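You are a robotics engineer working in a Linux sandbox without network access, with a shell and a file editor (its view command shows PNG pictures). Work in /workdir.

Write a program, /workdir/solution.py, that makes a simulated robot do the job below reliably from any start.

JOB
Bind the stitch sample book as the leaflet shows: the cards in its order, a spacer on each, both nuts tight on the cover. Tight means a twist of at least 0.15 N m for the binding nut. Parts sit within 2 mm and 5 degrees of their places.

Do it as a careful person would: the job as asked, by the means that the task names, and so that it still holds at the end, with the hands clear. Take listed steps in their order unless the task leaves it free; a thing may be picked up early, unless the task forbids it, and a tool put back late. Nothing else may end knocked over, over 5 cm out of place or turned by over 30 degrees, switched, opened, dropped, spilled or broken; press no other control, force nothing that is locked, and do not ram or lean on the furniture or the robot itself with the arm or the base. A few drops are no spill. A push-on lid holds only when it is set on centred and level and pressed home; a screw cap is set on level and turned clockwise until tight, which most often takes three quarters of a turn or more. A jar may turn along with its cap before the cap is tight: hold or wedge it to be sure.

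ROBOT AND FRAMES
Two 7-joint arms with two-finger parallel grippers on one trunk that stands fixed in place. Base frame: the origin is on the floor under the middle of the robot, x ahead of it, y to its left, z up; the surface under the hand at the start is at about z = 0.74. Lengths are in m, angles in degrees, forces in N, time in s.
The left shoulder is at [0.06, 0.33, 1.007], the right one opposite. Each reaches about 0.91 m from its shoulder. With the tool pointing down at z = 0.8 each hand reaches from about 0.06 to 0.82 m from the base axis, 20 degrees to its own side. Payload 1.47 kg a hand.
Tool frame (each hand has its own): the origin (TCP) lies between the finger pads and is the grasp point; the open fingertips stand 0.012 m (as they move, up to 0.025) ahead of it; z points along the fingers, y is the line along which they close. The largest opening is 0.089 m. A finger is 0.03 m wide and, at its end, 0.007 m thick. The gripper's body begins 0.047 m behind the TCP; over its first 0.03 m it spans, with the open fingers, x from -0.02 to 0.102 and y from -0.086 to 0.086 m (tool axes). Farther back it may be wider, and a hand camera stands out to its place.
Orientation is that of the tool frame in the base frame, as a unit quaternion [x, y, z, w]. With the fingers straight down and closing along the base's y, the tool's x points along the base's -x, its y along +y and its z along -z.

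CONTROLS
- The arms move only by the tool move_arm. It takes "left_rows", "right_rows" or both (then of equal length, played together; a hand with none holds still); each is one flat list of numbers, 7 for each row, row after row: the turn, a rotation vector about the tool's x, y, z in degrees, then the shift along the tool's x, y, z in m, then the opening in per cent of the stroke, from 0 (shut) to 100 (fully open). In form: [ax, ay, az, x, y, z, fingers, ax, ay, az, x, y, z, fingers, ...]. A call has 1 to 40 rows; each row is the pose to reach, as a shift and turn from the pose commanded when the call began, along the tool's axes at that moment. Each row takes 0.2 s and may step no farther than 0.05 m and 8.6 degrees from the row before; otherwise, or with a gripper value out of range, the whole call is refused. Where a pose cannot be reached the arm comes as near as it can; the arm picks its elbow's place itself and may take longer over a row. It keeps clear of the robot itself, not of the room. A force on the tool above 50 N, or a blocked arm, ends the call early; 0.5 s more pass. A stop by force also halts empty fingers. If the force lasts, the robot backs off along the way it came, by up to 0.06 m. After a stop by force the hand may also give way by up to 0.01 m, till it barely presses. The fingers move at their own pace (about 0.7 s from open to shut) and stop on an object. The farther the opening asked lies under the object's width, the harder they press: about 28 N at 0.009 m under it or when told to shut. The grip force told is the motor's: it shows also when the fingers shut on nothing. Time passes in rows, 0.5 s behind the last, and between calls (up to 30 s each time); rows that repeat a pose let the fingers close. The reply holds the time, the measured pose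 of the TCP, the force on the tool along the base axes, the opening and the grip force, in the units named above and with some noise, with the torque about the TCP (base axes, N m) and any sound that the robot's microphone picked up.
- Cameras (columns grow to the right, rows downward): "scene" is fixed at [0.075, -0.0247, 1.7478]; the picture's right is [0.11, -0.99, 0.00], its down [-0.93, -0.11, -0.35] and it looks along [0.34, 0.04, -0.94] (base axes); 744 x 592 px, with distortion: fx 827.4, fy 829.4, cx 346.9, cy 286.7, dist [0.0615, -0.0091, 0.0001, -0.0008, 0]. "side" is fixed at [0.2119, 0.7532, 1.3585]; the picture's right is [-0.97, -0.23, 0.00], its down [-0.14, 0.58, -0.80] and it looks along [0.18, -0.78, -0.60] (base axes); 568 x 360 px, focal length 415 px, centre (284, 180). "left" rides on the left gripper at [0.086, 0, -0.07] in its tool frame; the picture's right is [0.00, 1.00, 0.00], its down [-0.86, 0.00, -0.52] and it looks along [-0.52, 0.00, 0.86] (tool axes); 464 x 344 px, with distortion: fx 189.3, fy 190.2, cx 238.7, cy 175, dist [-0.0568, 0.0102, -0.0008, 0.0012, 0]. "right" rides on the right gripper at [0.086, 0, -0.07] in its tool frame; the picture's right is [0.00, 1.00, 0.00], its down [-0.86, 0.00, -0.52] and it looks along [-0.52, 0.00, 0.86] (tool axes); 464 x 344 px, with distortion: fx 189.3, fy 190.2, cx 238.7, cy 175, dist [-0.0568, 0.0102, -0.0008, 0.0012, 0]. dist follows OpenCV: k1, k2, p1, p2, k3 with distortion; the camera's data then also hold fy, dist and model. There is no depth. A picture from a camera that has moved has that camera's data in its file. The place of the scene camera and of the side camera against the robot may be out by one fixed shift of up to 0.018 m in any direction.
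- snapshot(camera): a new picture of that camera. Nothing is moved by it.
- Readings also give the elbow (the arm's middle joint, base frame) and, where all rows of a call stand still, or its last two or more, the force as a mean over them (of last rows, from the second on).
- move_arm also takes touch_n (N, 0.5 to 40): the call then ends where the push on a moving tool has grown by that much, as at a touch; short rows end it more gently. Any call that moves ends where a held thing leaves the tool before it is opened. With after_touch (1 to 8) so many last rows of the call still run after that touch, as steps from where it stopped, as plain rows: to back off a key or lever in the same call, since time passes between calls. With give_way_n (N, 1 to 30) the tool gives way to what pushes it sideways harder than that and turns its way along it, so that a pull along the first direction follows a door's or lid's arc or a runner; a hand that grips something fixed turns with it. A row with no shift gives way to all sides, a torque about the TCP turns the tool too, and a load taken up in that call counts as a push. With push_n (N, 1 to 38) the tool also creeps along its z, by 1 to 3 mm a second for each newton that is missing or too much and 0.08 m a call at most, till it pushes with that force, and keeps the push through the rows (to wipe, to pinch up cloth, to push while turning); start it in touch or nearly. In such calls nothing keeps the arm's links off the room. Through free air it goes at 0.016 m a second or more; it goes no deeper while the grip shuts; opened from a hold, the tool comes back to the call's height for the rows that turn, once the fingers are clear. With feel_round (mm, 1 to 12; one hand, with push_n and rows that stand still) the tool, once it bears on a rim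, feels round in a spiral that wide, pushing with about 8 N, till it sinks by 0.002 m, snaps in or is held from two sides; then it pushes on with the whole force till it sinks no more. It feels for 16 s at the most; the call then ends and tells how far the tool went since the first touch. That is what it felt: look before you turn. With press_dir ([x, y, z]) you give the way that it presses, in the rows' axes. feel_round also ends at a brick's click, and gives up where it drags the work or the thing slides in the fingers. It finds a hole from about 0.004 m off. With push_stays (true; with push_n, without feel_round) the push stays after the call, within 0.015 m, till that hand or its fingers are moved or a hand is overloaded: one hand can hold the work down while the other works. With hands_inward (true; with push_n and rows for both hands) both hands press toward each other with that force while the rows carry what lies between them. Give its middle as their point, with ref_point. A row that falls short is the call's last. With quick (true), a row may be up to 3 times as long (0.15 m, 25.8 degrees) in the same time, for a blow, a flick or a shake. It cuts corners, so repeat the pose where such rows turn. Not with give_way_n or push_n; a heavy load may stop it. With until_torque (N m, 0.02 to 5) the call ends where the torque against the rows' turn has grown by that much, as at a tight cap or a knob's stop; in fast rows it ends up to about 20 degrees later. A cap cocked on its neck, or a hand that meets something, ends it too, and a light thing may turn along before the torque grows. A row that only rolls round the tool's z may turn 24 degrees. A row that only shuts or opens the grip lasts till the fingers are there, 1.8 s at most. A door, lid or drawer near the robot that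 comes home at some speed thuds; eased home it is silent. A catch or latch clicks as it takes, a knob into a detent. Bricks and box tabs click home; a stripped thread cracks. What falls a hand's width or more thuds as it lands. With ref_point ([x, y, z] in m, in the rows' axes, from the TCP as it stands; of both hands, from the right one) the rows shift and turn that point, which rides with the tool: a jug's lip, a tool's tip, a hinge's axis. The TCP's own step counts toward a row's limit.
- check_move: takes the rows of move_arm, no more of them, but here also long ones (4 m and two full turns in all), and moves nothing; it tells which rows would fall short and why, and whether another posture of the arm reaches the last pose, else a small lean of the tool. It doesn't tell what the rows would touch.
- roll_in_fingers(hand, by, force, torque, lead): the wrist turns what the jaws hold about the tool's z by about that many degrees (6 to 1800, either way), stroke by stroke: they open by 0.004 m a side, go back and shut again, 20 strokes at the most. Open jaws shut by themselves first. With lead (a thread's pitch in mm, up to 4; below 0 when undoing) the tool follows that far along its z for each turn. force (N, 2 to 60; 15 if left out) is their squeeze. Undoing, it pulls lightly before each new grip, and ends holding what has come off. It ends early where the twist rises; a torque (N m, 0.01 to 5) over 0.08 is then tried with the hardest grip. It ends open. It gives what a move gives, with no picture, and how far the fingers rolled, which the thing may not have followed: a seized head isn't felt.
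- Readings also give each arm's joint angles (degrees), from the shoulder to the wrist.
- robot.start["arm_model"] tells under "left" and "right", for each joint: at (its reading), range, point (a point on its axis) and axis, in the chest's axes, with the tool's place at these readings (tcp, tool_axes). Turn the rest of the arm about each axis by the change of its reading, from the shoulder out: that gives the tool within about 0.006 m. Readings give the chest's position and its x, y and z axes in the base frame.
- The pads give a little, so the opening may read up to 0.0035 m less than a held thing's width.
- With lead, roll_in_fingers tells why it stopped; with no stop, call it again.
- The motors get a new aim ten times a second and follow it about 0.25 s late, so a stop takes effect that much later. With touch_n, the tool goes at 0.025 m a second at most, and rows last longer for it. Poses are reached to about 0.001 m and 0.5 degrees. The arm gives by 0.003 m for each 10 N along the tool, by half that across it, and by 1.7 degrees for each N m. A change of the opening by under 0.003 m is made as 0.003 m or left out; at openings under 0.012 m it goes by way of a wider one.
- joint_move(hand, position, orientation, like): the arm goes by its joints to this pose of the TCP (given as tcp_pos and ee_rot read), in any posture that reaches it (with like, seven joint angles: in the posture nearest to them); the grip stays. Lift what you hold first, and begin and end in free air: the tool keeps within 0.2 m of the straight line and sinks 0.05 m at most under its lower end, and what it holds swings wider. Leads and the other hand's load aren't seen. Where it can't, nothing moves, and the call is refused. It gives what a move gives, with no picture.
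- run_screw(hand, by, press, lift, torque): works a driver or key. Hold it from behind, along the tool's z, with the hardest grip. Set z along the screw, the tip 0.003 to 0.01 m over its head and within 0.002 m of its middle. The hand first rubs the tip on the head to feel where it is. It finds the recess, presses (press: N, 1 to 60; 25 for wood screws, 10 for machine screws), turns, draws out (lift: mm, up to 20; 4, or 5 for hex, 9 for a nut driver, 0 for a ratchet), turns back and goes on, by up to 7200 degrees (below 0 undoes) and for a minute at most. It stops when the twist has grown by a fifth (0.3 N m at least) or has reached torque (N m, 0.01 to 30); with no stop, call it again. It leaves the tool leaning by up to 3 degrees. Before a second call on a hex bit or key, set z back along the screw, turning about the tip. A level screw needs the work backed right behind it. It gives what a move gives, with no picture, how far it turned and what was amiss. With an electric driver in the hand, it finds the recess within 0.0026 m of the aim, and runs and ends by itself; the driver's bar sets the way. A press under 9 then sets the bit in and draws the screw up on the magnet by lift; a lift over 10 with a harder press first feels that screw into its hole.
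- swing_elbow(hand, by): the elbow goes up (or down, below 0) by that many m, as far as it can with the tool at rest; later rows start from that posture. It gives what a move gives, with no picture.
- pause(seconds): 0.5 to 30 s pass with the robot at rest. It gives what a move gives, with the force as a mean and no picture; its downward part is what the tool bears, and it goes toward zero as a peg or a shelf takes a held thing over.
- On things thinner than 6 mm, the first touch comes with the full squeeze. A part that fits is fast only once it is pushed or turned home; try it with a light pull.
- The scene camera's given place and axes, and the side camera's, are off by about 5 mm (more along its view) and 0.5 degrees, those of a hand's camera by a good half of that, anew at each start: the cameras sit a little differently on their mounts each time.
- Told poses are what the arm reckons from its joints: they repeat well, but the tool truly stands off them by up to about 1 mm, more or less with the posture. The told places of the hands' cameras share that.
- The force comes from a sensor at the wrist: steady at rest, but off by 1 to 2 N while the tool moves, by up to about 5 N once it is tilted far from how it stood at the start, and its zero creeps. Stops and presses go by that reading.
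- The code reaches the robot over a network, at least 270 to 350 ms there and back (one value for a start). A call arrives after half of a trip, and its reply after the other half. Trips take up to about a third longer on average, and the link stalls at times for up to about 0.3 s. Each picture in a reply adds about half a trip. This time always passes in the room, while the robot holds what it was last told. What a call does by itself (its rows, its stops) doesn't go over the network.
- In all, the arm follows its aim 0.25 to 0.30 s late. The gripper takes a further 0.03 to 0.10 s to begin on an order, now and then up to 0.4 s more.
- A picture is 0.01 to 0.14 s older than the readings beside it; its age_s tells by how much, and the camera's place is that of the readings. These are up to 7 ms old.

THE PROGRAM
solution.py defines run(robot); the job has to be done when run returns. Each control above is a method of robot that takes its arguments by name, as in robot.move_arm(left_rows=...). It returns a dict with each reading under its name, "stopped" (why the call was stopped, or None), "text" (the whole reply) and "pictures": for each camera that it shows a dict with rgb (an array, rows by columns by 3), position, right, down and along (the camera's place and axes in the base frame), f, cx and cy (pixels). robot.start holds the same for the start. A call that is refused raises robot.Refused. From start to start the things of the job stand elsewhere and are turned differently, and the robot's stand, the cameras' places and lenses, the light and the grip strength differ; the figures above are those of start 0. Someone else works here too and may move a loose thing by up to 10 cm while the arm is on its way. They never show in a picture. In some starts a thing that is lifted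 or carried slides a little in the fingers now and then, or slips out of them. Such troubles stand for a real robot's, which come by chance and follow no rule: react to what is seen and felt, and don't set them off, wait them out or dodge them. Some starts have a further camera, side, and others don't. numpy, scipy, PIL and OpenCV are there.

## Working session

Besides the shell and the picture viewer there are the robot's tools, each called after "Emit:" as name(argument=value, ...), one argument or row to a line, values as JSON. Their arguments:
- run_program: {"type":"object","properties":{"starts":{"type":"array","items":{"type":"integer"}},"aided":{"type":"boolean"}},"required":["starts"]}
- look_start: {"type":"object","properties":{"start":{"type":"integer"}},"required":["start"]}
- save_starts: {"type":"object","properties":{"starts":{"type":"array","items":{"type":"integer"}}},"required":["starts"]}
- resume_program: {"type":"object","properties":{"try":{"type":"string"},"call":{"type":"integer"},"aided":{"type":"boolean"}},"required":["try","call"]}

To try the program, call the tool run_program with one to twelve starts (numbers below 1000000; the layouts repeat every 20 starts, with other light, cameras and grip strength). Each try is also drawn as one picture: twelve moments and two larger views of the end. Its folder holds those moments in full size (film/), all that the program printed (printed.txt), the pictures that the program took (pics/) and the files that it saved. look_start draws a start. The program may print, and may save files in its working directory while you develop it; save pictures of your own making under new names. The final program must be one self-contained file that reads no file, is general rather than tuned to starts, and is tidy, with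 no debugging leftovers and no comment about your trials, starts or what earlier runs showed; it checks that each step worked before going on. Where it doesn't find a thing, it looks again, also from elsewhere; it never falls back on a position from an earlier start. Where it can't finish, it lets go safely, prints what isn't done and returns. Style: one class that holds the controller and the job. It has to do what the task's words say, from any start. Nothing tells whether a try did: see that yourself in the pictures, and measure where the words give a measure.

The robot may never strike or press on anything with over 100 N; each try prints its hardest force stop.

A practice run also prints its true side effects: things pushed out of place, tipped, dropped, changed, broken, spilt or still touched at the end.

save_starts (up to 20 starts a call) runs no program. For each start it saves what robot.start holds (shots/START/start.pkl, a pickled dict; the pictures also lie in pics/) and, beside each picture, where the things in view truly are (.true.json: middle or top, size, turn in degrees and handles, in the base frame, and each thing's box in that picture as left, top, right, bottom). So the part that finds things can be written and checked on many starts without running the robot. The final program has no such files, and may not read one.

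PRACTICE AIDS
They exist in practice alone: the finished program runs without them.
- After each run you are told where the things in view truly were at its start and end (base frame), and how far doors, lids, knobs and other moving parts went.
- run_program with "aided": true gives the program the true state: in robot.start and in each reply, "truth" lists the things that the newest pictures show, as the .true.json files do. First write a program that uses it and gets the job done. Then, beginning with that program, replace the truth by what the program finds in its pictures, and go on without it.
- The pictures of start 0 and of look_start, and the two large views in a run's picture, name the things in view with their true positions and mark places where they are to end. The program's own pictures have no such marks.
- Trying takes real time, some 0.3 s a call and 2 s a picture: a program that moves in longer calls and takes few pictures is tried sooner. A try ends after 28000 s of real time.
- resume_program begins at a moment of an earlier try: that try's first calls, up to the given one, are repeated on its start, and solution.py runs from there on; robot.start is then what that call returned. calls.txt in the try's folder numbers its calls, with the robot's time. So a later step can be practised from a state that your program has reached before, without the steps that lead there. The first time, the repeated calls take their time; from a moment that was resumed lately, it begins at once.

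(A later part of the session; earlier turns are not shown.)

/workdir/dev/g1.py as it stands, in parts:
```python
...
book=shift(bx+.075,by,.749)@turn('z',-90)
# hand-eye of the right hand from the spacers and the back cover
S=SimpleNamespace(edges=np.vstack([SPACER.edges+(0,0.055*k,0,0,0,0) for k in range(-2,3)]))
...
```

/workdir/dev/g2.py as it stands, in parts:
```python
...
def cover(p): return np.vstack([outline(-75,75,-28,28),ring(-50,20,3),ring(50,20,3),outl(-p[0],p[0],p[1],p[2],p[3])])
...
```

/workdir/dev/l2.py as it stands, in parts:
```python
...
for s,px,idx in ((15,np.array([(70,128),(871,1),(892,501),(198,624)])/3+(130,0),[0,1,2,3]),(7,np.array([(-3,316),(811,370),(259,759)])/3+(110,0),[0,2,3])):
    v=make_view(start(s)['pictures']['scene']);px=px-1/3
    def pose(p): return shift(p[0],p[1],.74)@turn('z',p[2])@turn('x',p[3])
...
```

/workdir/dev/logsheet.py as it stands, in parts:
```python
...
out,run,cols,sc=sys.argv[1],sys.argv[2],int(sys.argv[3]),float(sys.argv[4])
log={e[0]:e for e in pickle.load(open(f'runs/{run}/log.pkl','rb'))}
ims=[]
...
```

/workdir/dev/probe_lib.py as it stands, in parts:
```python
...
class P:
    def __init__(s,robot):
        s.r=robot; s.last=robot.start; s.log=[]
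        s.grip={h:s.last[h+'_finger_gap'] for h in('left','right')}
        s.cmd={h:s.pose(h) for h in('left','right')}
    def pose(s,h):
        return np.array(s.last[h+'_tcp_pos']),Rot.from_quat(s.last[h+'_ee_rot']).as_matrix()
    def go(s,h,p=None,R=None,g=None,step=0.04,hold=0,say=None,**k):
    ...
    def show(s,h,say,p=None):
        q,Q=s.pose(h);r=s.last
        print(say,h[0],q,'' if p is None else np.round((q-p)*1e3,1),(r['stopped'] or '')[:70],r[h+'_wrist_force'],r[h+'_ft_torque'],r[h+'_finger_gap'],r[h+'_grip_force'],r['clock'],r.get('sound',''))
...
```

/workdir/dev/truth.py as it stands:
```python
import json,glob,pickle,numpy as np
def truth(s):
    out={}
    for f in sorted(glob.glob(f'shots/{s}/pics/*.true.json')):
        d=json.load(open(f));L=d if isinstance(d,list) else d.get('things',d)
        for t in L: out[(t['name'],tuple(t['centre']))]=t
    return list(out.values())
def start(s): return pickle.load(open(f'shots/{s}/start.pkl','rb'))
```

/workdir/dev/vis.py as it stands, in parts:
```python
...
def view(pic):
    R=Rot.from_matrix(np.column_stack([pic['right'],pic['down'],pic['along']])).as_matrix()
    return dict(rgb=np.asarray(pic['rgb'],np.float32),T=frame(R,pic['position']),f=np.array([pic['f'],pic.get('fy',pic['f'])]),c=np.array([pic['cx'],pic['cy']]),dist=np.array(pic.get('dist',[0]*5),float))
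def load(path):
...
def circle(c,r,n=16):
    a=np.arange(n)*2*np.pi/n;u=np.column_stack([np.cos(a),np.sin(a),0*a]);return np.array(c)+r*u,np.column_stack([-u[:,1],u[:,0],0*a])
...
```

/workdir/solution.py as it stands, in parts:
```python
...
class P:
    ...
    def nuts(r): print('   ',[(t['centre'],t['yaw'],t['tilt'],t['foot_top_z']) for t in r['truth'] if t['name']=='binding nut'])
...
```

View /workdir/v/a.png

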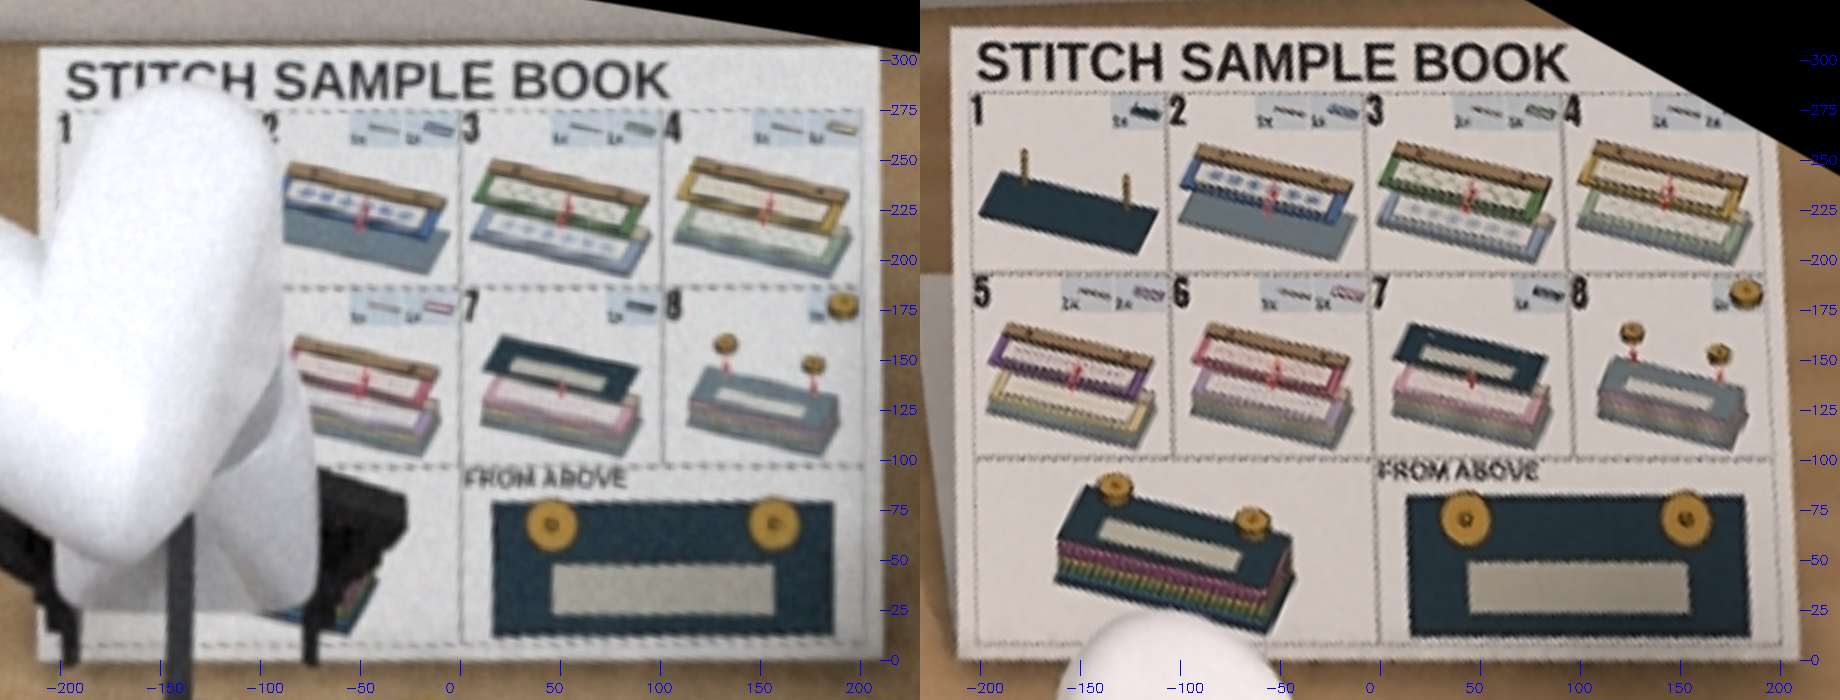

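```bash
cd /workdir; cp src/a_vision.py dev/a_vision_old.py; cat > src/a_vision.py <<'EOF'
"""Binds the stitch sample book: cards and spacers onto the posts, then the cover and two nuts.

Poses are 4x4 matrices. A part's frame lies in the middle of its top face, with x along its
length and y toward its holes. The book's frame is that of the back cover.
"""
import itertools
from types import SimpleNamespace

import cv2
import numpy as np
from scipy.optimize import linear_sum_assignment
from scipy.spatial.transform import Rotation

MM = 0.001
DEG = np.pi / 180

TABLE_GUESS = 0.74          # the table's height, until a finger has felt the back cover
BOARD_DEPTH = 0.003         # the board's top lies this far under the back cover's top
TABLE_DEPTH = 0.009         # and the table this far
POST_HEIGHT = 0.041         # the posts' tips stand this far over it
PILOT = 0.003               # the unthreaded length at a post's tip
PITCH = 0.0008
SAMPLES = 5
TIGHT = 0.26                # N m; the job asks for 0.15 at least
STROKE = 0.0888             # the fingers' full opening


# ---------------------------------------------------------------- poses

def frame(rotation=np.eye(3), position=(0, 0, 0)):
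    pose = np.eye(4)
    pose[:3, :3], pose[:3, 3] = rotation, position
    return pose


def shift(x=0.0, y=0.0, z=0.0):
    return frame(position=(x, y, z))


def turn(axis, degrees):
    return frame(Rotation.from_euler(axis, degrees, degrees=True).as_matrix())


def twist(vector):
    """The pose of a shift (m) and a rotation vector (rad)."""
    return frame(Rotation.from_rotvec(vector[3:6]).as_matrix(), vector[:3])


def untwist(pose):
    return np.concatenate([pose[:3, 3], Rotation.from_matrix(pose[:3, :3]).as_rotvec()])


def inverse(pose):
    return np.linalg.inv(pose)


def carried(pose, points):
    return np.asarray(points) @ pose[:3, :3].T + pose[:3, 3]


def yaw_of(pose):
    return np.arctan2(pose[1, 0], pose[0, 0]) / DEG


def tilt_of(pose):
    return np.arccos(min(1.0, abs(pose[2, 2]))) / DEG


def levelled(pose):
    return shift(*pose[:3, 3]) @ turn('z', yaw_of(pose))


def at_height(pose, z):
    return shift(z=z - pose[2, 3]) @ pose


def wrapped(degrees):
    return (degrees + 180) % 360 - 180


def apart(first, second):
    """The level distance between two poses."""
    return float(np.linalg.norm(first[:2, 3] - second[:2, 3]))


def variations(pose, x=(0,), y=(0,), z=(0,), roll=(0,), pitch=(0,), yaw=(0,)):
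    """The pose with every mix of these shifts (mm) and turns (degrees) along its own axes."""
    grid = np.array(list(itertools.product(x, y, z, roll, pitch, yaw)), float)
    changes = np.tile(np.eye(4), (len(grid), 1, 1))
    changes[:, :3, :3] = Rotation.from_rotvec(grid[:, 3:] * DEG).as_matrix()
    changes[:, :3, 3] = grid[:, :3] * MM
    return pose @ changes


def steps(limit, step):
    count = int(round(limit / step))
    return np.arange(-count, count + 1) * step


def box(xs, ys, zs):
    return np.array(list(itertools.product(xs, ys, zs)), float)


# ---------------------------------------------------------------- shapes
# Measures are given in mm. An edge point is a row of six numbers: its place, and the
# direction that leads off its face.

def segment(start, end, outward, z=0.0, spacing=3.0):
    start, end = np.array(start, float), np.array(end, float)
    length = np.linalg.norm(end - start)
    along = np.linspace(2, length - 2, max(2, int(length / spacing))) / length
    return np.array([[*(start + share * (end - start)) * MM, z * MM, *outward, 0] for share in along])


def outline(x0, x1, y0, y1, z=0.0, spacing=3.0):
    return np.vstack([segment((x0, y0), (x1, y0), (0, -1), z, spacing),
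                      segment((x0, y1), (x1, y1), (0, 1), z, spacing),
                      segment((x0, y0), (x0, y1), (-1, 0), z, spacing / 2),
                      segment((x1, y0), (x1, y1), (1, 0), z, spacing / 2)])


def ring(x, y, radius, count=16, hole=True):
    angles = np.arange(count) * 2 * np.pi / count
    spokes = np.column_stack([np.cos(angles), np.sin(angles), np.zeros(count)])
    return np.hstack([((x, y, 0) + radius * spokes) * MM, -spokes if hole else spokes])


def patch(xs, ys, z=0.0):
    return box(xs, ys, [z]) * MM


def mirrored(edges):
    return np.vstack([edges * (sx, sy, 1, sx, sy, 1) for sx in (1, -1) for sy in (1, -1)])


def make_shape(name, size, edges, spine=0, wall=0, face=None, white=None):
    """spine: where along y the holes lie. wall: the height of a side that looks like the top."""
    length, width, height = np.array(size) * MM
    return SimpleNamespace(name=name, length=length, width=width, height=height, edges=np.vstack(edges),
                           spine=spine * MM, wall=wall * MM, face=face, white=white)


HOLES = [ring(-50, 20, 3), ring(50, 20, 3)]
CARD = make_shape('card', (150, 56, 3), [outline(-75, 75, -28, 28), outline(-66, 66, -23, 7, 2.8), *HOLES], 20,
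                  face=patch(steps(40, 8), (15, 19, 23)), white=patch((-62, -60, 60, 62), steps(9, 3) - 8, 2.8))
COVER = make_shape('front cover', (150, 56, 3), [outline(-75, 75, -28, 28), outline(-50, 50, -20, 2, 0.2), *HOLES], 20,
                   face=patch(steps(40, 8), (10, 16, 22)), white=patch(steps(45, 9), (-17, -1)))
SPACER = make_shape('spacer', (150, 16, 3), [outline(-75, 75, -8, 8), ring(-50, 0, 3), ring(50, 0, 3)],
                    face=patch((-66, -60, -36, -24, -12, 0, 12, 24, 36, 60, 66), (-3, 0, 3)))
NUT = make_shape('nut', (24, 24, 13), [ring(0, 0, 12, 40, hole=False), ring(0, 0, 2.5)], wall=8,
                 face=ring(0, 0, 7)[:, :3])
JIG = make_shape('jig', (170, 76, 3), [mirrored(np.vstack([
    segment((85, 17), (85, 38), (1, 0), 0, 1.5), segment((64, 38), (85, 38), (0, 1), 0, 1.5)]))])
BACK = make_shape('back cover', (154, 60, 3),
                  [segment((-62, side * 30), (62, side * 30), (0, side)) for side in (1, -1)]
                  + [segment((side * 77, -15), (side * 77, 15), (side, 0), 0, 1.5) for side in (1, -1)] + [JIG.edges], 20,
                  face=patch(steps(64, 8), (-12, -4, 4, 12)))
LEAFLET = make_shape('leaflet', (420, 306, 0), [outline(-210, 210, 0, 306, 0, 16), outline(16, 186, 12, 79, 0, 8),
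                                                outline(46, 157, 23, 48, 0, 8)])
LEAFLET_SLOPE = turn('x', 60)
PLATE_SKETCH = outline(-75.5, 75.5, -28.5, 28.5, 0, 8)
STRIP_SKETCH = np.vstack([outline(-75, 75, -8, 8, 0, 8), ring(-50, 0, 3, 4), ring(50, 0, 3, 4)])


def body(shape, pose, margin=0.0, depth=None):
    x, y = shape.length / 2 + margin, shape.width / 2 + margin
    return carried(pose, box((-x, x), (-y, y), (0, -(shape.height if depth is None else depth))))


def fingertip(gap):
    """How far the fingertips stand ahead of the TCP at an opening."""
    return float(np.sqrt(0.0564 ** 2 - (gap / 2 - 0.0087) ** 2) - 0.0314)


# ---------------------------------------------------------------- pictures

def make_view(picture):
    axes = Rotation.from_matrix(np.column_stack([picture['right'], picture['down'], picture['along']]))
    rgb = np.asarray(picture['rgb'], np.float32)
    free = np.zeros(rgb.shape[:2], np.uint8)
    free[4:-4, 4:-4] = 1
    return SimpleNamespace(
        rgb=rgb, free=free, camera=frame(axes.as_matrix(), picture['position']), maps={},
        focal=np.array([picture['f'], picture.get('fy', picture['f'])]),
        centre=np.array([picture['cx'], picture['cy']]), distortion=np.array(picture.get('dist', np.zeros(5))))


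def project(view, points, camera=None):
    camera = view.camera if camera is None else camera
    local = (np.asarray(points) - camera[:3, 3]) @ camera[:3, :3]
    depth = np.maximum(local[..., 2], 0.002)
    x, y = np.clip(local[..., 0] / depth, -2, 2), np.clip(local[..., 1] / depth, -2, 2)
    k1, k2, p1, p2, k3 = view.distortion
    r = x * x + y * y
    gain = 1 + r * (k1 + r * (k2 + r * k3))
    bent = [x * gain + 2 * p1 * x * y + p2 * (r + 2 * x * x), y * gain + p1 * (r + 2 * y * y) + 2 * p2 * x * y]
    return np.stack(bent, -1) * view.focal + view.centre


def sharpness(view, pose):
    """Pixels per mm at a place."""
    return view.focal[0] * MM / np.linalg.norm(pose[:3, 3] - view.camera[:3, 3])


def slid(view, pose, z):
    """The pose moved along the line of sight to another height."""
    sight = pose[:3, 3] - view.camera[:3, 3]
    return shift(*sight * (z - pose[2, 3]) / sight[2]) @ pose


def sample(image, pixels, method=cv2.INTER_CUBIC):
    flat = pixels.reshape(len(pixels), -1, 2).astype(np.float32)
    values = cv2.remap(image, flat, None, method, borderMode=cv2.BORDER_CONSTANT)
    return values.reshape(pixels.shape[:-1] + image.shape[2:])


def visible(view, pixels):
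    return sample(view.free, pixels, cv2.INTER_NEAREST) > 0


def without(view, *bodies):
    """The view with all that lies behind these convex bodies marked as not to be looked at."""
    free = view.free.copy()
    for corners in bodies:
        hull = cv2.convexHull(np.round(project(view, corners)).astype(np.int32))
        cv2.fillConvexPoly(free, hull, 0)
        cv2.polylines(free, [hull], True, 0, 3)
    return SimpleNamespace(**{**vars(view), 'free': free, 'maps': {}})


def gripper_bodies(tool, gap):
    inner, tip, wide = gap / 2, fingertip(gap), (-0.016, 0.016)
    finger = [box(wide, (inner, inner + 0.007), (tip - 0.06, tip)),
              box(wide, (inner, inner + 0.014), (tip - 0.06, tip - 0.018)),
              np.vstack([box(wide, (inner + 0.002, inner + 0.028), (tip - 0.06, tip - 0.04)),
                         box(wide, (0.008, 0.075), (-0.07,))])]
    palm = box((-0.03, 0.03), (-0.05, 0.05), (-0.08, -0.059))
    return [carried(tool, corners) for corners in [palm, *finger, *(part * (1, -1, 1) for part in finger)]]


def colour_at(view, points):
    """The median log colour at these points, or None where too few of them show."""
    pixels = project(view, points)
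    pixels = pixels[visible(view, pixels)]
    if len(pixels) < 4:
        return None
    return np.log(np.maximum(np.median(sample(view.rgb, pixels), 0), 0) + 4)


def tint(log_colour):
    """Red against green and yellow against blue, whatever the brightness."""
    red, green, blue = np.moveaxis(log_colour, -1, 0)
    return np.stack([(red - green) / 2 ** 0.5, (red + green - 2 * blue) / 6 ** 0.5], -1)


def rectify(view, plane, xs, ys):
    """The picture laid onto a plane's grid (rows follow ys), and where it shows anything."""
    grid = np.stack(np.meshgrid(xs, ys, [0.0]), -1)[:, :, 0]
    pixels = project(view, carried(plane, grid))
    return np.maximum(sample(view.rgb, pixels, cv2.INTER_LINEAR), 0), visible(view, pixels)


# ---------------------------------------------------------------- fitting shapes to edges

def edge_maps(rgb, free, spread):
    """For each of eight directions, how clearly (0 to 1) the colour changes across it nearby."""
    smooth = cv2.GaussianBlur(np.log(rgb + 25), (0, 0), 0.9)
    gx, gy = (cv2.Sobel(smooth, cv2.CV_32F, *order, scale=0.125) for order in ((1, 0), (0, 1)))
    xx, xy, yy = (gx * gx).sum(2), (gx * gy).sum(2), (gy * gy).sum(2)
    angles = np.arange(8) * np.pi / 8
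    across = [np.sqrt(np.maximum(xx * c * c + 2 * xy * c * s + yy * s * s, 0))
              for c, s in zip(np.cos(angles), np.sin(angles))]
    free = cv2.erode(free.astype(np.uint8), np.ones((5, 5), np.uint8))
    maps = []
    for k in range(8):
        clear = np.maximum(across[k] - 1.5 * across[(k + 4) % 8] - 0.008, 0) * free
        clear = cv2.dilate((clear / (clear + 0.025)).astype(np.float32), np.ones((spread, spread), np.uint8))
        maps.append(cv2.GaussianBlur(clear, (0, 0), spread / 4))
    return np.array(maps)


def direction_bin(directions):
    return np.round(np.arctan2(directions[..., 1], directions[..., 0]) / (np.pi / 8)).astype(int) % 8


def seen_edges(view, edges, wall, poses, camera):
    """Edge points for one pose or a stack of them: in the part's frame, as pixels, and the
    unit direction in the picture that leads off the face."""
    axes = np.swapaxes(poses[..., :3, :3], -1, -2)
    points, normals = edges[:, :3], edges[:, 3:]
    if wall:
        eye = axes @ (camera[:3, 3] - poses[..., :3, 3])[..., None]
        facing = ((np.swapaxes(eye, -1, -2) - points) * normals).sum(-1) > 0
        points = points - (facing & ((points * normals).sum(1) > 0))[..., None] * np.array([0, 0, wall])
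    places = points @ axes + poses[..., None, :3, 3]
    pixels = project(view, places, camera)
    along = project(view, places + 1e-4 * np.cross((0, 0, 1), normals) @ axes, camera) - pixels
    across = along[..., ::-1] * (-1, 1) / (np.linalg.norm(along, axis=-1, keepdims=True) + 1e-12)
    side = ((project(view, places + 1e-4 * normals @ axes, camera) - pixels) * across).sum(-1, keepdims=True)
    return points, pixels, np.where(side < 0, -across, across)


def likeliest(views, shape, poses, count=3, spread=3):
    """Those of many poses at which the shape's edges agree best with the pictures."""
    edges = shape.edges[::max(1, len(shape.edges) // 60)]
    scores = np.zeros(len(poses))
    for view in views:
        if spread not in view.maps:
            view.maps[spread] = edge_maps(view.rgb, view.free, spread)
        for first in range(0, len(poses), 2000):
            _, pixels, across = seen_edges(view, edges, shape.wall, poses[first:first + 2000], view.camera)
            column, row = np.moveaxis(np.clip(np.round(pixels), 0, np.array(view.free.shape[::-1]) - 1).astype(int), -1, 0)
            hits = view.maps[spread][direction_bin(across), row, column].sum(1)
            scores[first:first + 2000] += hits / np.maximum(view.free[row, column].sum(1), 0.6 * len(edges))
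    return poses[np.argsort(-scores)[:count]]


def trace(view, shape, pose, reach, camera):
    """Finds, within reach (pixels) of each visible edge point, the first clear change of colour."""
    points, pixels, across = seen_edges(view, shape.edges, shape.wall, pose, camera)
    shown = visible(view, pixels - 2 * across) & visible(view, pixels + 2 * across)
    points, pixels, across = points[shown], pixels[shown], across[shown]
    if not shown.any():
        return SimpleNamespace(points=points, pixels=pixels, across=across, shown=0)
    offsets = steps(reach + 1, 0.25)
    along = across[:, ::-1] * (-1, 1)
    comb = offsets[:, None, None] * across[:, None, None] + steps(0.8, 0.8)[:, None] * along[:, None, None]
    profile = np.maximum(sample(view.rgb, pixels[:, None, None] + comb).mean(2), 0)
    slope = np.linalg.norm(profile[:, 4:] - profile[:, :-4], axis=2)
    before, middle, after = slope[:, :-2], slope[:, 1:-1], slope[:, 2:]
    peaks = middle * (middle > before) * (middle >= after)
    clear = peaks > np.maximum(0.45 * peaks.max(1), 0.045 * profile.mean((1, 2)))[:, None]
    pick = np.arange(len(points)), clear.argmax(1)
    bend = np.minimum(before[pick] - 2 * middle[pick] + after[pick], -1e-9)
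    found = offsets[3:-3][pick[1]] + 0.25 * np.clip(0.5 * (before[pick] - after[pick]) / bend, -1, 1)
    keep = clear.any(1)
    return SimpleNamespace(points=points[keep], pixels=(pixels + found[:, None] * across)[keep],
                           across=across[keep], shown=len(points))


def fit(views, shape, pose, slack, mount_slack=(0, 0), reaches=(3, 2, 1.2, 0.8)):
    """Fits a shape's pose to its edges in one or more views, and with it a camera's mount if asked.

    slack is how far the pose may be off: x, y, z in mm and roll, pitch, yaw in degrees. Edges are
    sought within each of the reaches (mm) in turn. The result's support is the share of the visible
    edges that lie where the pose puts them.
    """
    scale = np.repeat([MM, DEG, MM, DEG], 3) * np.concatenate([slack, np.repeat(mount_slack, 3)])
    loose = np.flatnonzero(scale)

    def poses(values):
        change = np.zeros(12)
        change[loose] = values * scale[loose]
        return pose @ twist(change[:6]), twist(change[6:])

    def misses(values):
        part, mount = poses(values)
        return np.concatenate([((project(view, carried(part, seen.points), view.camera @ mount) - seen.pixels)
                                * seen.across).sum(1) for view, seen in zip(views, traces)])

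    values = np.zeros(len(loose))
    for reach in np.maximum(np.array(reaches) * max(sharpness(view, pose) for view in views), 1.5):
        part, mount = poses(values)
        traces = [trace(view, shape, part, reach, view.camera @ mount) for view in views]
        errors = misses(values)
        slopes = np.column_stack([(misses(values + 1e-3 * unit) - errors) / 1e-3 for unit in np.eye(len(loose))])
        change = np.zeros(len(loose))
        for width in reach * np.array([1, 0.5, 0.3, 0.2, 0.2, 0.2]):
            weighted = slopes.T / (1 + ((errors + slopes @ change) / width) ** 2)
            change = -np.linalg.solve(weighted @ slopes + np.eye(len(loose)), weighted @ errors + values)
        values = values + change
    part, mount = poses(values)
    shown = sum(seen.shown for seen in traces)
    support = (np.abs(misses(values)) < 0.6).sum() / max(shown, 0.4 * len(shape.edges) * len(views))
    return SimpleNamespace(shape=shape, pose=part, mount=mount, support=support)


def best(fits):
    return max(fits, key=lambda found: found.support, default=None)
EOF
cat > src/b_find.py <<'EOF'


# ---------------------------------------------------------------- finding things

def peaks(score, floor, radius, count):
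    """The rows and columns of the highest peaks that stand this many cells apart."""
    rows, columns = np.nonzero((score >= cv2.dilate(score, np.ones((2 * radius + 1,) * 2, np.uint8))) & (score > floor))
    order = np.argsort(-score[rows, columns])[:count]
    return zip(rows[order], columns[order])


def sweep(view, sketch, centre, radius, count):
    """Level poses round a place, best first, at which the picture shows edges like the sketch's."""
    cell, border = 0.002, 45
    offsets = steps(radius, cell)
    rgb, free = rectify(view, shift(*centre), offsets, offsets)
    maps = np.pad(edge_maps(rgb, free, 3), ((0, 0), (border, border), (border, border)))
    score, yaws = np.zeros(free.shape, np.float32), np.zeros(free.shape)
    for yaw in range(0, 180, 3):
        corners = np.round(carried(turn('z', yaw), sketch[:, :3])[:, :2] / cell).astype(int) + border
        total = np.zeros_like(score)
        for direction, (column, row) in zip(direction_bin(carried(turn('z', yaw), sketch[:, 3:])), corners):
            total += maps[direction, row:row + len(offsets), column:column + len(offsets)]
        yaws[total > score] = yaw
        score = np.maximum(score, total)
    return [shift(*centre) @ shift(offsets[column], offsets[row]) @ turn('z', yaws[row, column])
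            for row, column in peaks(score / len(sketch), 0.2, 3, count)]


def shade(view, found):
    """The log colour of a card's or cover's face against its own white, or None."""
    face, white = (colour_at(view, carried(found.pose, points)) for points in (found.shape.face, found.shape.white))
    return None if face is None or white is None else face - white


def looks_right(view, found):
    """Whether the colours at a fitted pose suit the shape."""
    face = colour_at(view, carried(found.pose, found.shape.face))
    if face is None:
        return False
    if found.shape.white is not None:
        against = shade(view, found)
        if against is None:
            return False
        if found.shape is COVER:
            return against.mean() < -0.6 and tint(against)[0] < 0
        return against.max() < 0.25 and np.linalg.norm(tint(against)) > 0.25
    if found.shape is BACK:
        around = colour_at(view, carried(found.pose, patch(steps(48, 8), (-38, 38))))
        pixels = project(view, carried(found.pose, BACK.face))
        plain = np.log(sample(view.rgb, pixels[visible(view, pixels)]).mean(1) + 4).std() < 0.25
        return around is not None and plain and face[0] < around[0] - 0.25
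    holes = colour_at(view, carried(found.pose, patch((-51, -50, 50, 51), (-0.5, 0.5))))
    return tint(face)[0] > 0 and holes is not None


def settle_fit(view, shape, pose):
    """Fits a flat part that may lie at another height or tilted."""
    guesses = np.concatenate([variations(slid(view, pose, pose[2, 3] + rise * MM), steps(3, 3), steps(3, 3),
                                         roll=steps(12, 6) * (shape is not SPACER), pitch=steps(8, 4), yaw=steps(2, 2))
                              for rise in (-14, -9, -4, 0, 5, 12)])
    return best(fit([view], shape, guess, (3, 3, 3, 1 if shape is SPACER else 4, 3, 2))
                for guess in likeliest([view], shape, guesses))


def find_flat(view, shapes, centre, radius, count=12):
    """The flat parts of these shapes that lie within a radius of a place, best first."""
    fits = []
    for pose in sweep(view, STRIP_SKETCH if SPACER in shapes else PLATE_SKETCH, centre, radius + 0.08, count):
        options = [fit([view], shape, pose @ turn('z', half), (3, 3, 4, 0.5, 0.5, 2))
                   for shape in shapes for half in ((0,) if shape.white is None else (0, 180))]
        found = best(option for option in options if looks_right(view, option))
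        if found and 0.25 < found.support < 0.75 and sharpness(view, pose) > 0.8:
            found = best([found, settle_fit(view, found.shape, found.pose)])
        if found and found.support > 0.45 and looks_right(view, found):
            fits.append(found)
    distinct = []
    for found in sorted(fits, key=lambda found: -found.support):
        if all(apart(found.pose, other.pose) > 0.25 * found.shape.width + 0.008 for other in distinct):
            distinct.append(found)
    return distinct


def find_brass(view, centre, radius, count=6):
    """Places where a round spot of a nut's size is yellower than all round it, best first."""
    cell = 0.0015
    offsets = steps(radius, cell)
    rgb, free = rectify(view, shift(*centre), offsets, offsets)
    yellow = tint(np.log(cv2.GaussianBlur(rgb, (0, 0), 1) + 8))[..., 1].astype(np.float32)
    x, y = np.meshgrid(steps(0.024, cell), steps(0.024, cell))
    distance, sector = np.hypot(x, y), np.floor(np.arctan2(y, x) / (np.pi / 4)) % 8

    def mean(mask):
        kernel = mask.astype(np.float32)
        return cv2.filter2D(yellow * free, -1, kernel) / np.maximum(cv2.filter2D(free.astype(np.float32), -1, kernel), 0.6 * kernel.sum())

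    around = np.sort([mean((distance > 0.018) & (distance < 0.024) & (sector == k)) for k in range(8)], 0)[-2]
    score = (mean(distance < 0.011) - around).astype(np.float32)
    return [SimpleNamespace(shape=NUT, pose=shift(*centre) @ shift(offsets[column], offsets[row]), support=score[row, column])
            for row, column in peaks(score, 0.1, 8, count)]


def find_leaflet(view, book):
    """The leaflet's pose; it stands on the table somewhere behind the book and faces it."""
    foot = at_height(book, book[2, 3] - TABLE_DEPTH)
    guesses = variations(foot, steps(260, 10), np.arange(60, 300, 8), yaw=steps(24, 2)) @ LEAFLET_SLOPE
    fits = []
    for rough in likeliest([view], LEAFLET, guesses, 4, 7):
        near = variations(rough @ inverse(LEAFLET_SLOPE), steps(9, 3), steps(9, 3), steps(6, 3), yaw=steps(2, 1))
        fits.append(fit([view], LEAFLET, likeliest([view], LEAFLET, near @ LEAFLET_SLOPE, 1)[0], (4, 4, 4, 1, 1, 1)))
    return best(fits)


def leaflet_body(leaflet):
    return carried(leaflet, box((-0.215, 0.215), (0.002, 0.31), (0,)))


def read_order(view, leaflet, tints):
    """The cards (as indices of their tints) in the order of the leaflet's steps 2 to 6, or None."""
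    counts = []
    for step in range(1, SAMPLES + 1):
        left, bottom = -201 + 100.5 * (step % 4), 186 - 89 * (step // 4)
        rgb, free = rectify(view, leaflet, (left + np.arange(4, 97, 0.7)) * MM, (bottom + np.arange(22, 68, 0.7)) * MM)
        if free.mean() < 0.9:
            return None
        colours = np.log(rgb[free] + 4)
        paper = np.median(colours[colours.sum(1) >= np.percentile(colours.sum(1), 80)], 0)
        seen = tint(colours - paper)
        strength = np.linalg.norm(tints, axis=1)
        along = seen @ tints.T / strength
        off_hue = np.arccos(np.clip(along / (np.linalg.norm(seen, axis=1, keepdims=True) + 1e-9), -1, 1)) / DEG
        counts.append((np.clip(along / strength - 0.3, 0, 0.7) ** 2 * np.exp(-(off_hue / 16) ** 2)).sum(0))
    shares = np.array(counts) / (np.sum(counts, 0) + 1e-9)
    panels, cards = linear_sum_assignment(-np.log(shares + 1e-3))
    read_order.shares = shares
    return list(cards) if (shares.argmax(0)[cards] == panels).all() else None
EOF
cat > dev/geo.py <<'EOF'
import sys,pickle,time
exec(open('src/a_vision.py').read()+open('src/b_find.py').read())
sys.path.insert(0,'dev')
from truth import *
np.set_printoptions(precision=2,suppress=True,linewidth=150)
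def tool_of(r,h): return frame(Rotation.from_quat(r[h+'_ee_rot']).as_matrix(),r[h+'_tcp_pos'])
def hv(e,X=np.eye(4)):
    t,c,r,last=e;v=make_view(r['pictures'][c]);v.camera=v.camera@X
    v.tool=tool_of(last,c);return without(v,*gripper_bodies(v.tool,last[c+'_finger_gap']))
def sv(s,c):
    r=start(s);v=make_view(r['pictures'][c])
    return without(v,*gripper_bodies(tool_of(r,c),r[c+'_finger_gap'])) if c in('left','right') else v
def load(run): return {e[0]:e for e in pickle.load(open(f'runs/{run}/log.pkl','rb'))}
def draw(v,fs,sc=2,crop=None,text=''):
    im=v.rgb.copy();im=255*(im/255)**.75;im[v.free==0]=im[v.free==0]*.7+(25,0,25)
    im=cv2.resize(np.clip(im,0,255).astype(np.uint8)[...,::-1],None,fx=sc,fy=sc,interpolation=cv2.INTER_CUBIC)
    for f in fs:
        px=seen_edges(v,f.shape.edges,f.shape.wall,f.pose,v.camera)[1]
        for p in px: cv2.circle(im,tuple(np.round((p+.5)*sc-.5).astype(int)),0 if sc<2 else 1,(0,0,255),-1)
        if hasattr(f,'support'): cv2.putText(im,'%.2f'%f.support,tuple((px.mean(0)*sc).astype(int)),0,.45,(0,255,255),1)
    if crop: im=im[int(crop[2]*sc):int(crop[3]*sc),int(crop[0]*sc):int(crop[1]*sc)]
    im=np.ascontiguousarray(im);cv2.putText(im,text,(3,14),0,.5,(0,255,0),1)
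    return im
def sheet(ims,cols,out='v/a.png'):
    H=max(i.shape[0] for i in ims);W=max(i.shape[1] for i in ims)
    ims=[cv2.copyMakeBorder(i,0,H-i.shape[0],0,W-i.shape[1],0) for i in ims]
    while len(ims)%cols: ims.append(np.zeros_like(ims[0]))
    cv2.imwrite(out,np.vstack([np.hstack(ims[j:j+cols]) for j in range(0,len(ims),cols)]))
def p6(T): return np.r_[T[:3,3]*1e3,Rotation.from_matrix(T[:3,:3]).as_rotvec()/DEG]
EOF
cat > dev/f1.py <<'EOF'
from geo import *
names={'sample card':CARD,'front cover':COVER,'back cover':BACK,'spacer strip':SPACER,'binding nut':NUT}
cams=sys.argv[1].split(',');ims=[]
for s in map(int,sys.argv[2:]):
    T=[t for t in truth(s) if t['name'] in names]
    for c in cams:
        v=sv(s,c);t0=time.time()
        fs=find_flat(v,(CARD,COVER,BACK),(.5,-.05,.756),.45,16)+find_flat(v,(SPACER,),(.5,-.05,.758),.45,16)+find_brass(v,(.5,-.05,.757),.5)
        out=[]
        for f in fs:
            d=[(np.linalg.norm(f.pose[:2,3]-t['centre'][:2]),t) for t in T if names[t['name']] is f.shape]
            e=min(x[0] for x in d) if d else 1
            flip=f.shape.white is not None and abs(wrapped(yaw_of(f.pose)+90))>20
            out.append('%s%.2f%s%s'%(f.shape.name[0],f.support,'' if e<.025 else '!!','F' if flip else ''))
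        print(s,c,'%.1fs'%(time.time()-t0),' '.join(out))
        ims.append(draw(v,fs,.85 if c=='scene' else 1.3,text=f'{s} {c}'))
sheet(ims[:9],3)
EOF
python3 dev/f1.py scene,left,right 0 4 8
```

```text
0 scene 2.2s c1.00 c0.99 c0.99 c0.99 f0.98 b0.86 f0.49!!F s1.00 s1.00 s1.00 s1.00 s1.00 s0.70!! s0.67!! s0.66!! n0.63 n0.61!! n0.61!! n0.29!! n0.29!! n0.29!!
0 left 2.1s c0.97 c0.93 c0.90 c0.86 b0.84 s0.96 s0.95 s0.95 s0.94 s0.92 s0.74!! s0.74 s0.72!! s0.70 s0.64!! n0.62 n0.39!! n0.32!! n0.32 n0.28!! n0.21!!
0 right 2.1s b0.93 c0.88 f0.49!!F f0.45!!F s0.74!! s0.66!! n0.59!! n0.50!! n0.48!! n0.31!! n0.28!! n0.25!!
4 scene 2.2s c0.98 c0.98 c0.98 c0.91 b0.81 f0.78 s1.00 s1.00 s0.99 s0.99 s0.97 s0.70!! s0.69!! s0.68!! s0.59!! s0.49!! s0.46!! n0.61 n0.55!! n0.54!! n0.29!! n0.26!! n0.22!!
4 left 2.1s c0.98 c0.98 c0.96 c0.90 b0.83 c0.59!! s1.00 s1.00 s1.00 s0.97 s0.97 s0.75 s0.74 s0.74 s0.74 s0.71!! s0.67!! s0.64!! s0.64!! s0.63 n0.65 n0.40!! n0.33!! n0.33 n0.29!! n0.24!!
4 right 2.1s c0.99 c0.98 f0.94 b0.73 c0.54!!F f0.53!!F f0.49!!F s1.00 s1.00 s0.99 s0.65 s0.65!! s0.64!! s0.60!! s0.58!! s0.56!! s0.55 s0.52!! s0.45!! n0.58 n0.48!! n0.47!! n0.37!! n0.36 n0.29!!
8 scene 2.0s c0.99 c0.92!! b0.85 c0.59 s1.00 s1.00 s1.00 s1.00 s0.99 s0.87!! s0.82!! s0.80!! s0.65!! s0.64!! s0.62!! s0.49!! n0.56!! n0.55!! n0.35 n0.33!! n0.25!! n0.25!!
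8 left 2.0s c0.98 c0.93 c0.83 b0.78 f0.62!! s0.99 s0.95 s0.94 s0.92 s0.89 s0.75!! s0.74!! s0.73 s0.70!! s0.70 s0.70!! s0.70 s0.62 s0.60!! n0.44 n0.40 n0.34!! n0.32!! n0.21!! n0.19!!
8 right 2.1s c0.98 c0.98 c0.84 b0.79 f0.79 c0.64!!F f0.53!!F f0.50!!F b0.49!! s1.00 s0.99 s0.99 s0.99 s0.97 s0.64!! s0.52!! n0.43!! n0.41 n0.40!! n0.36 n0.25!! n0.24!!
```

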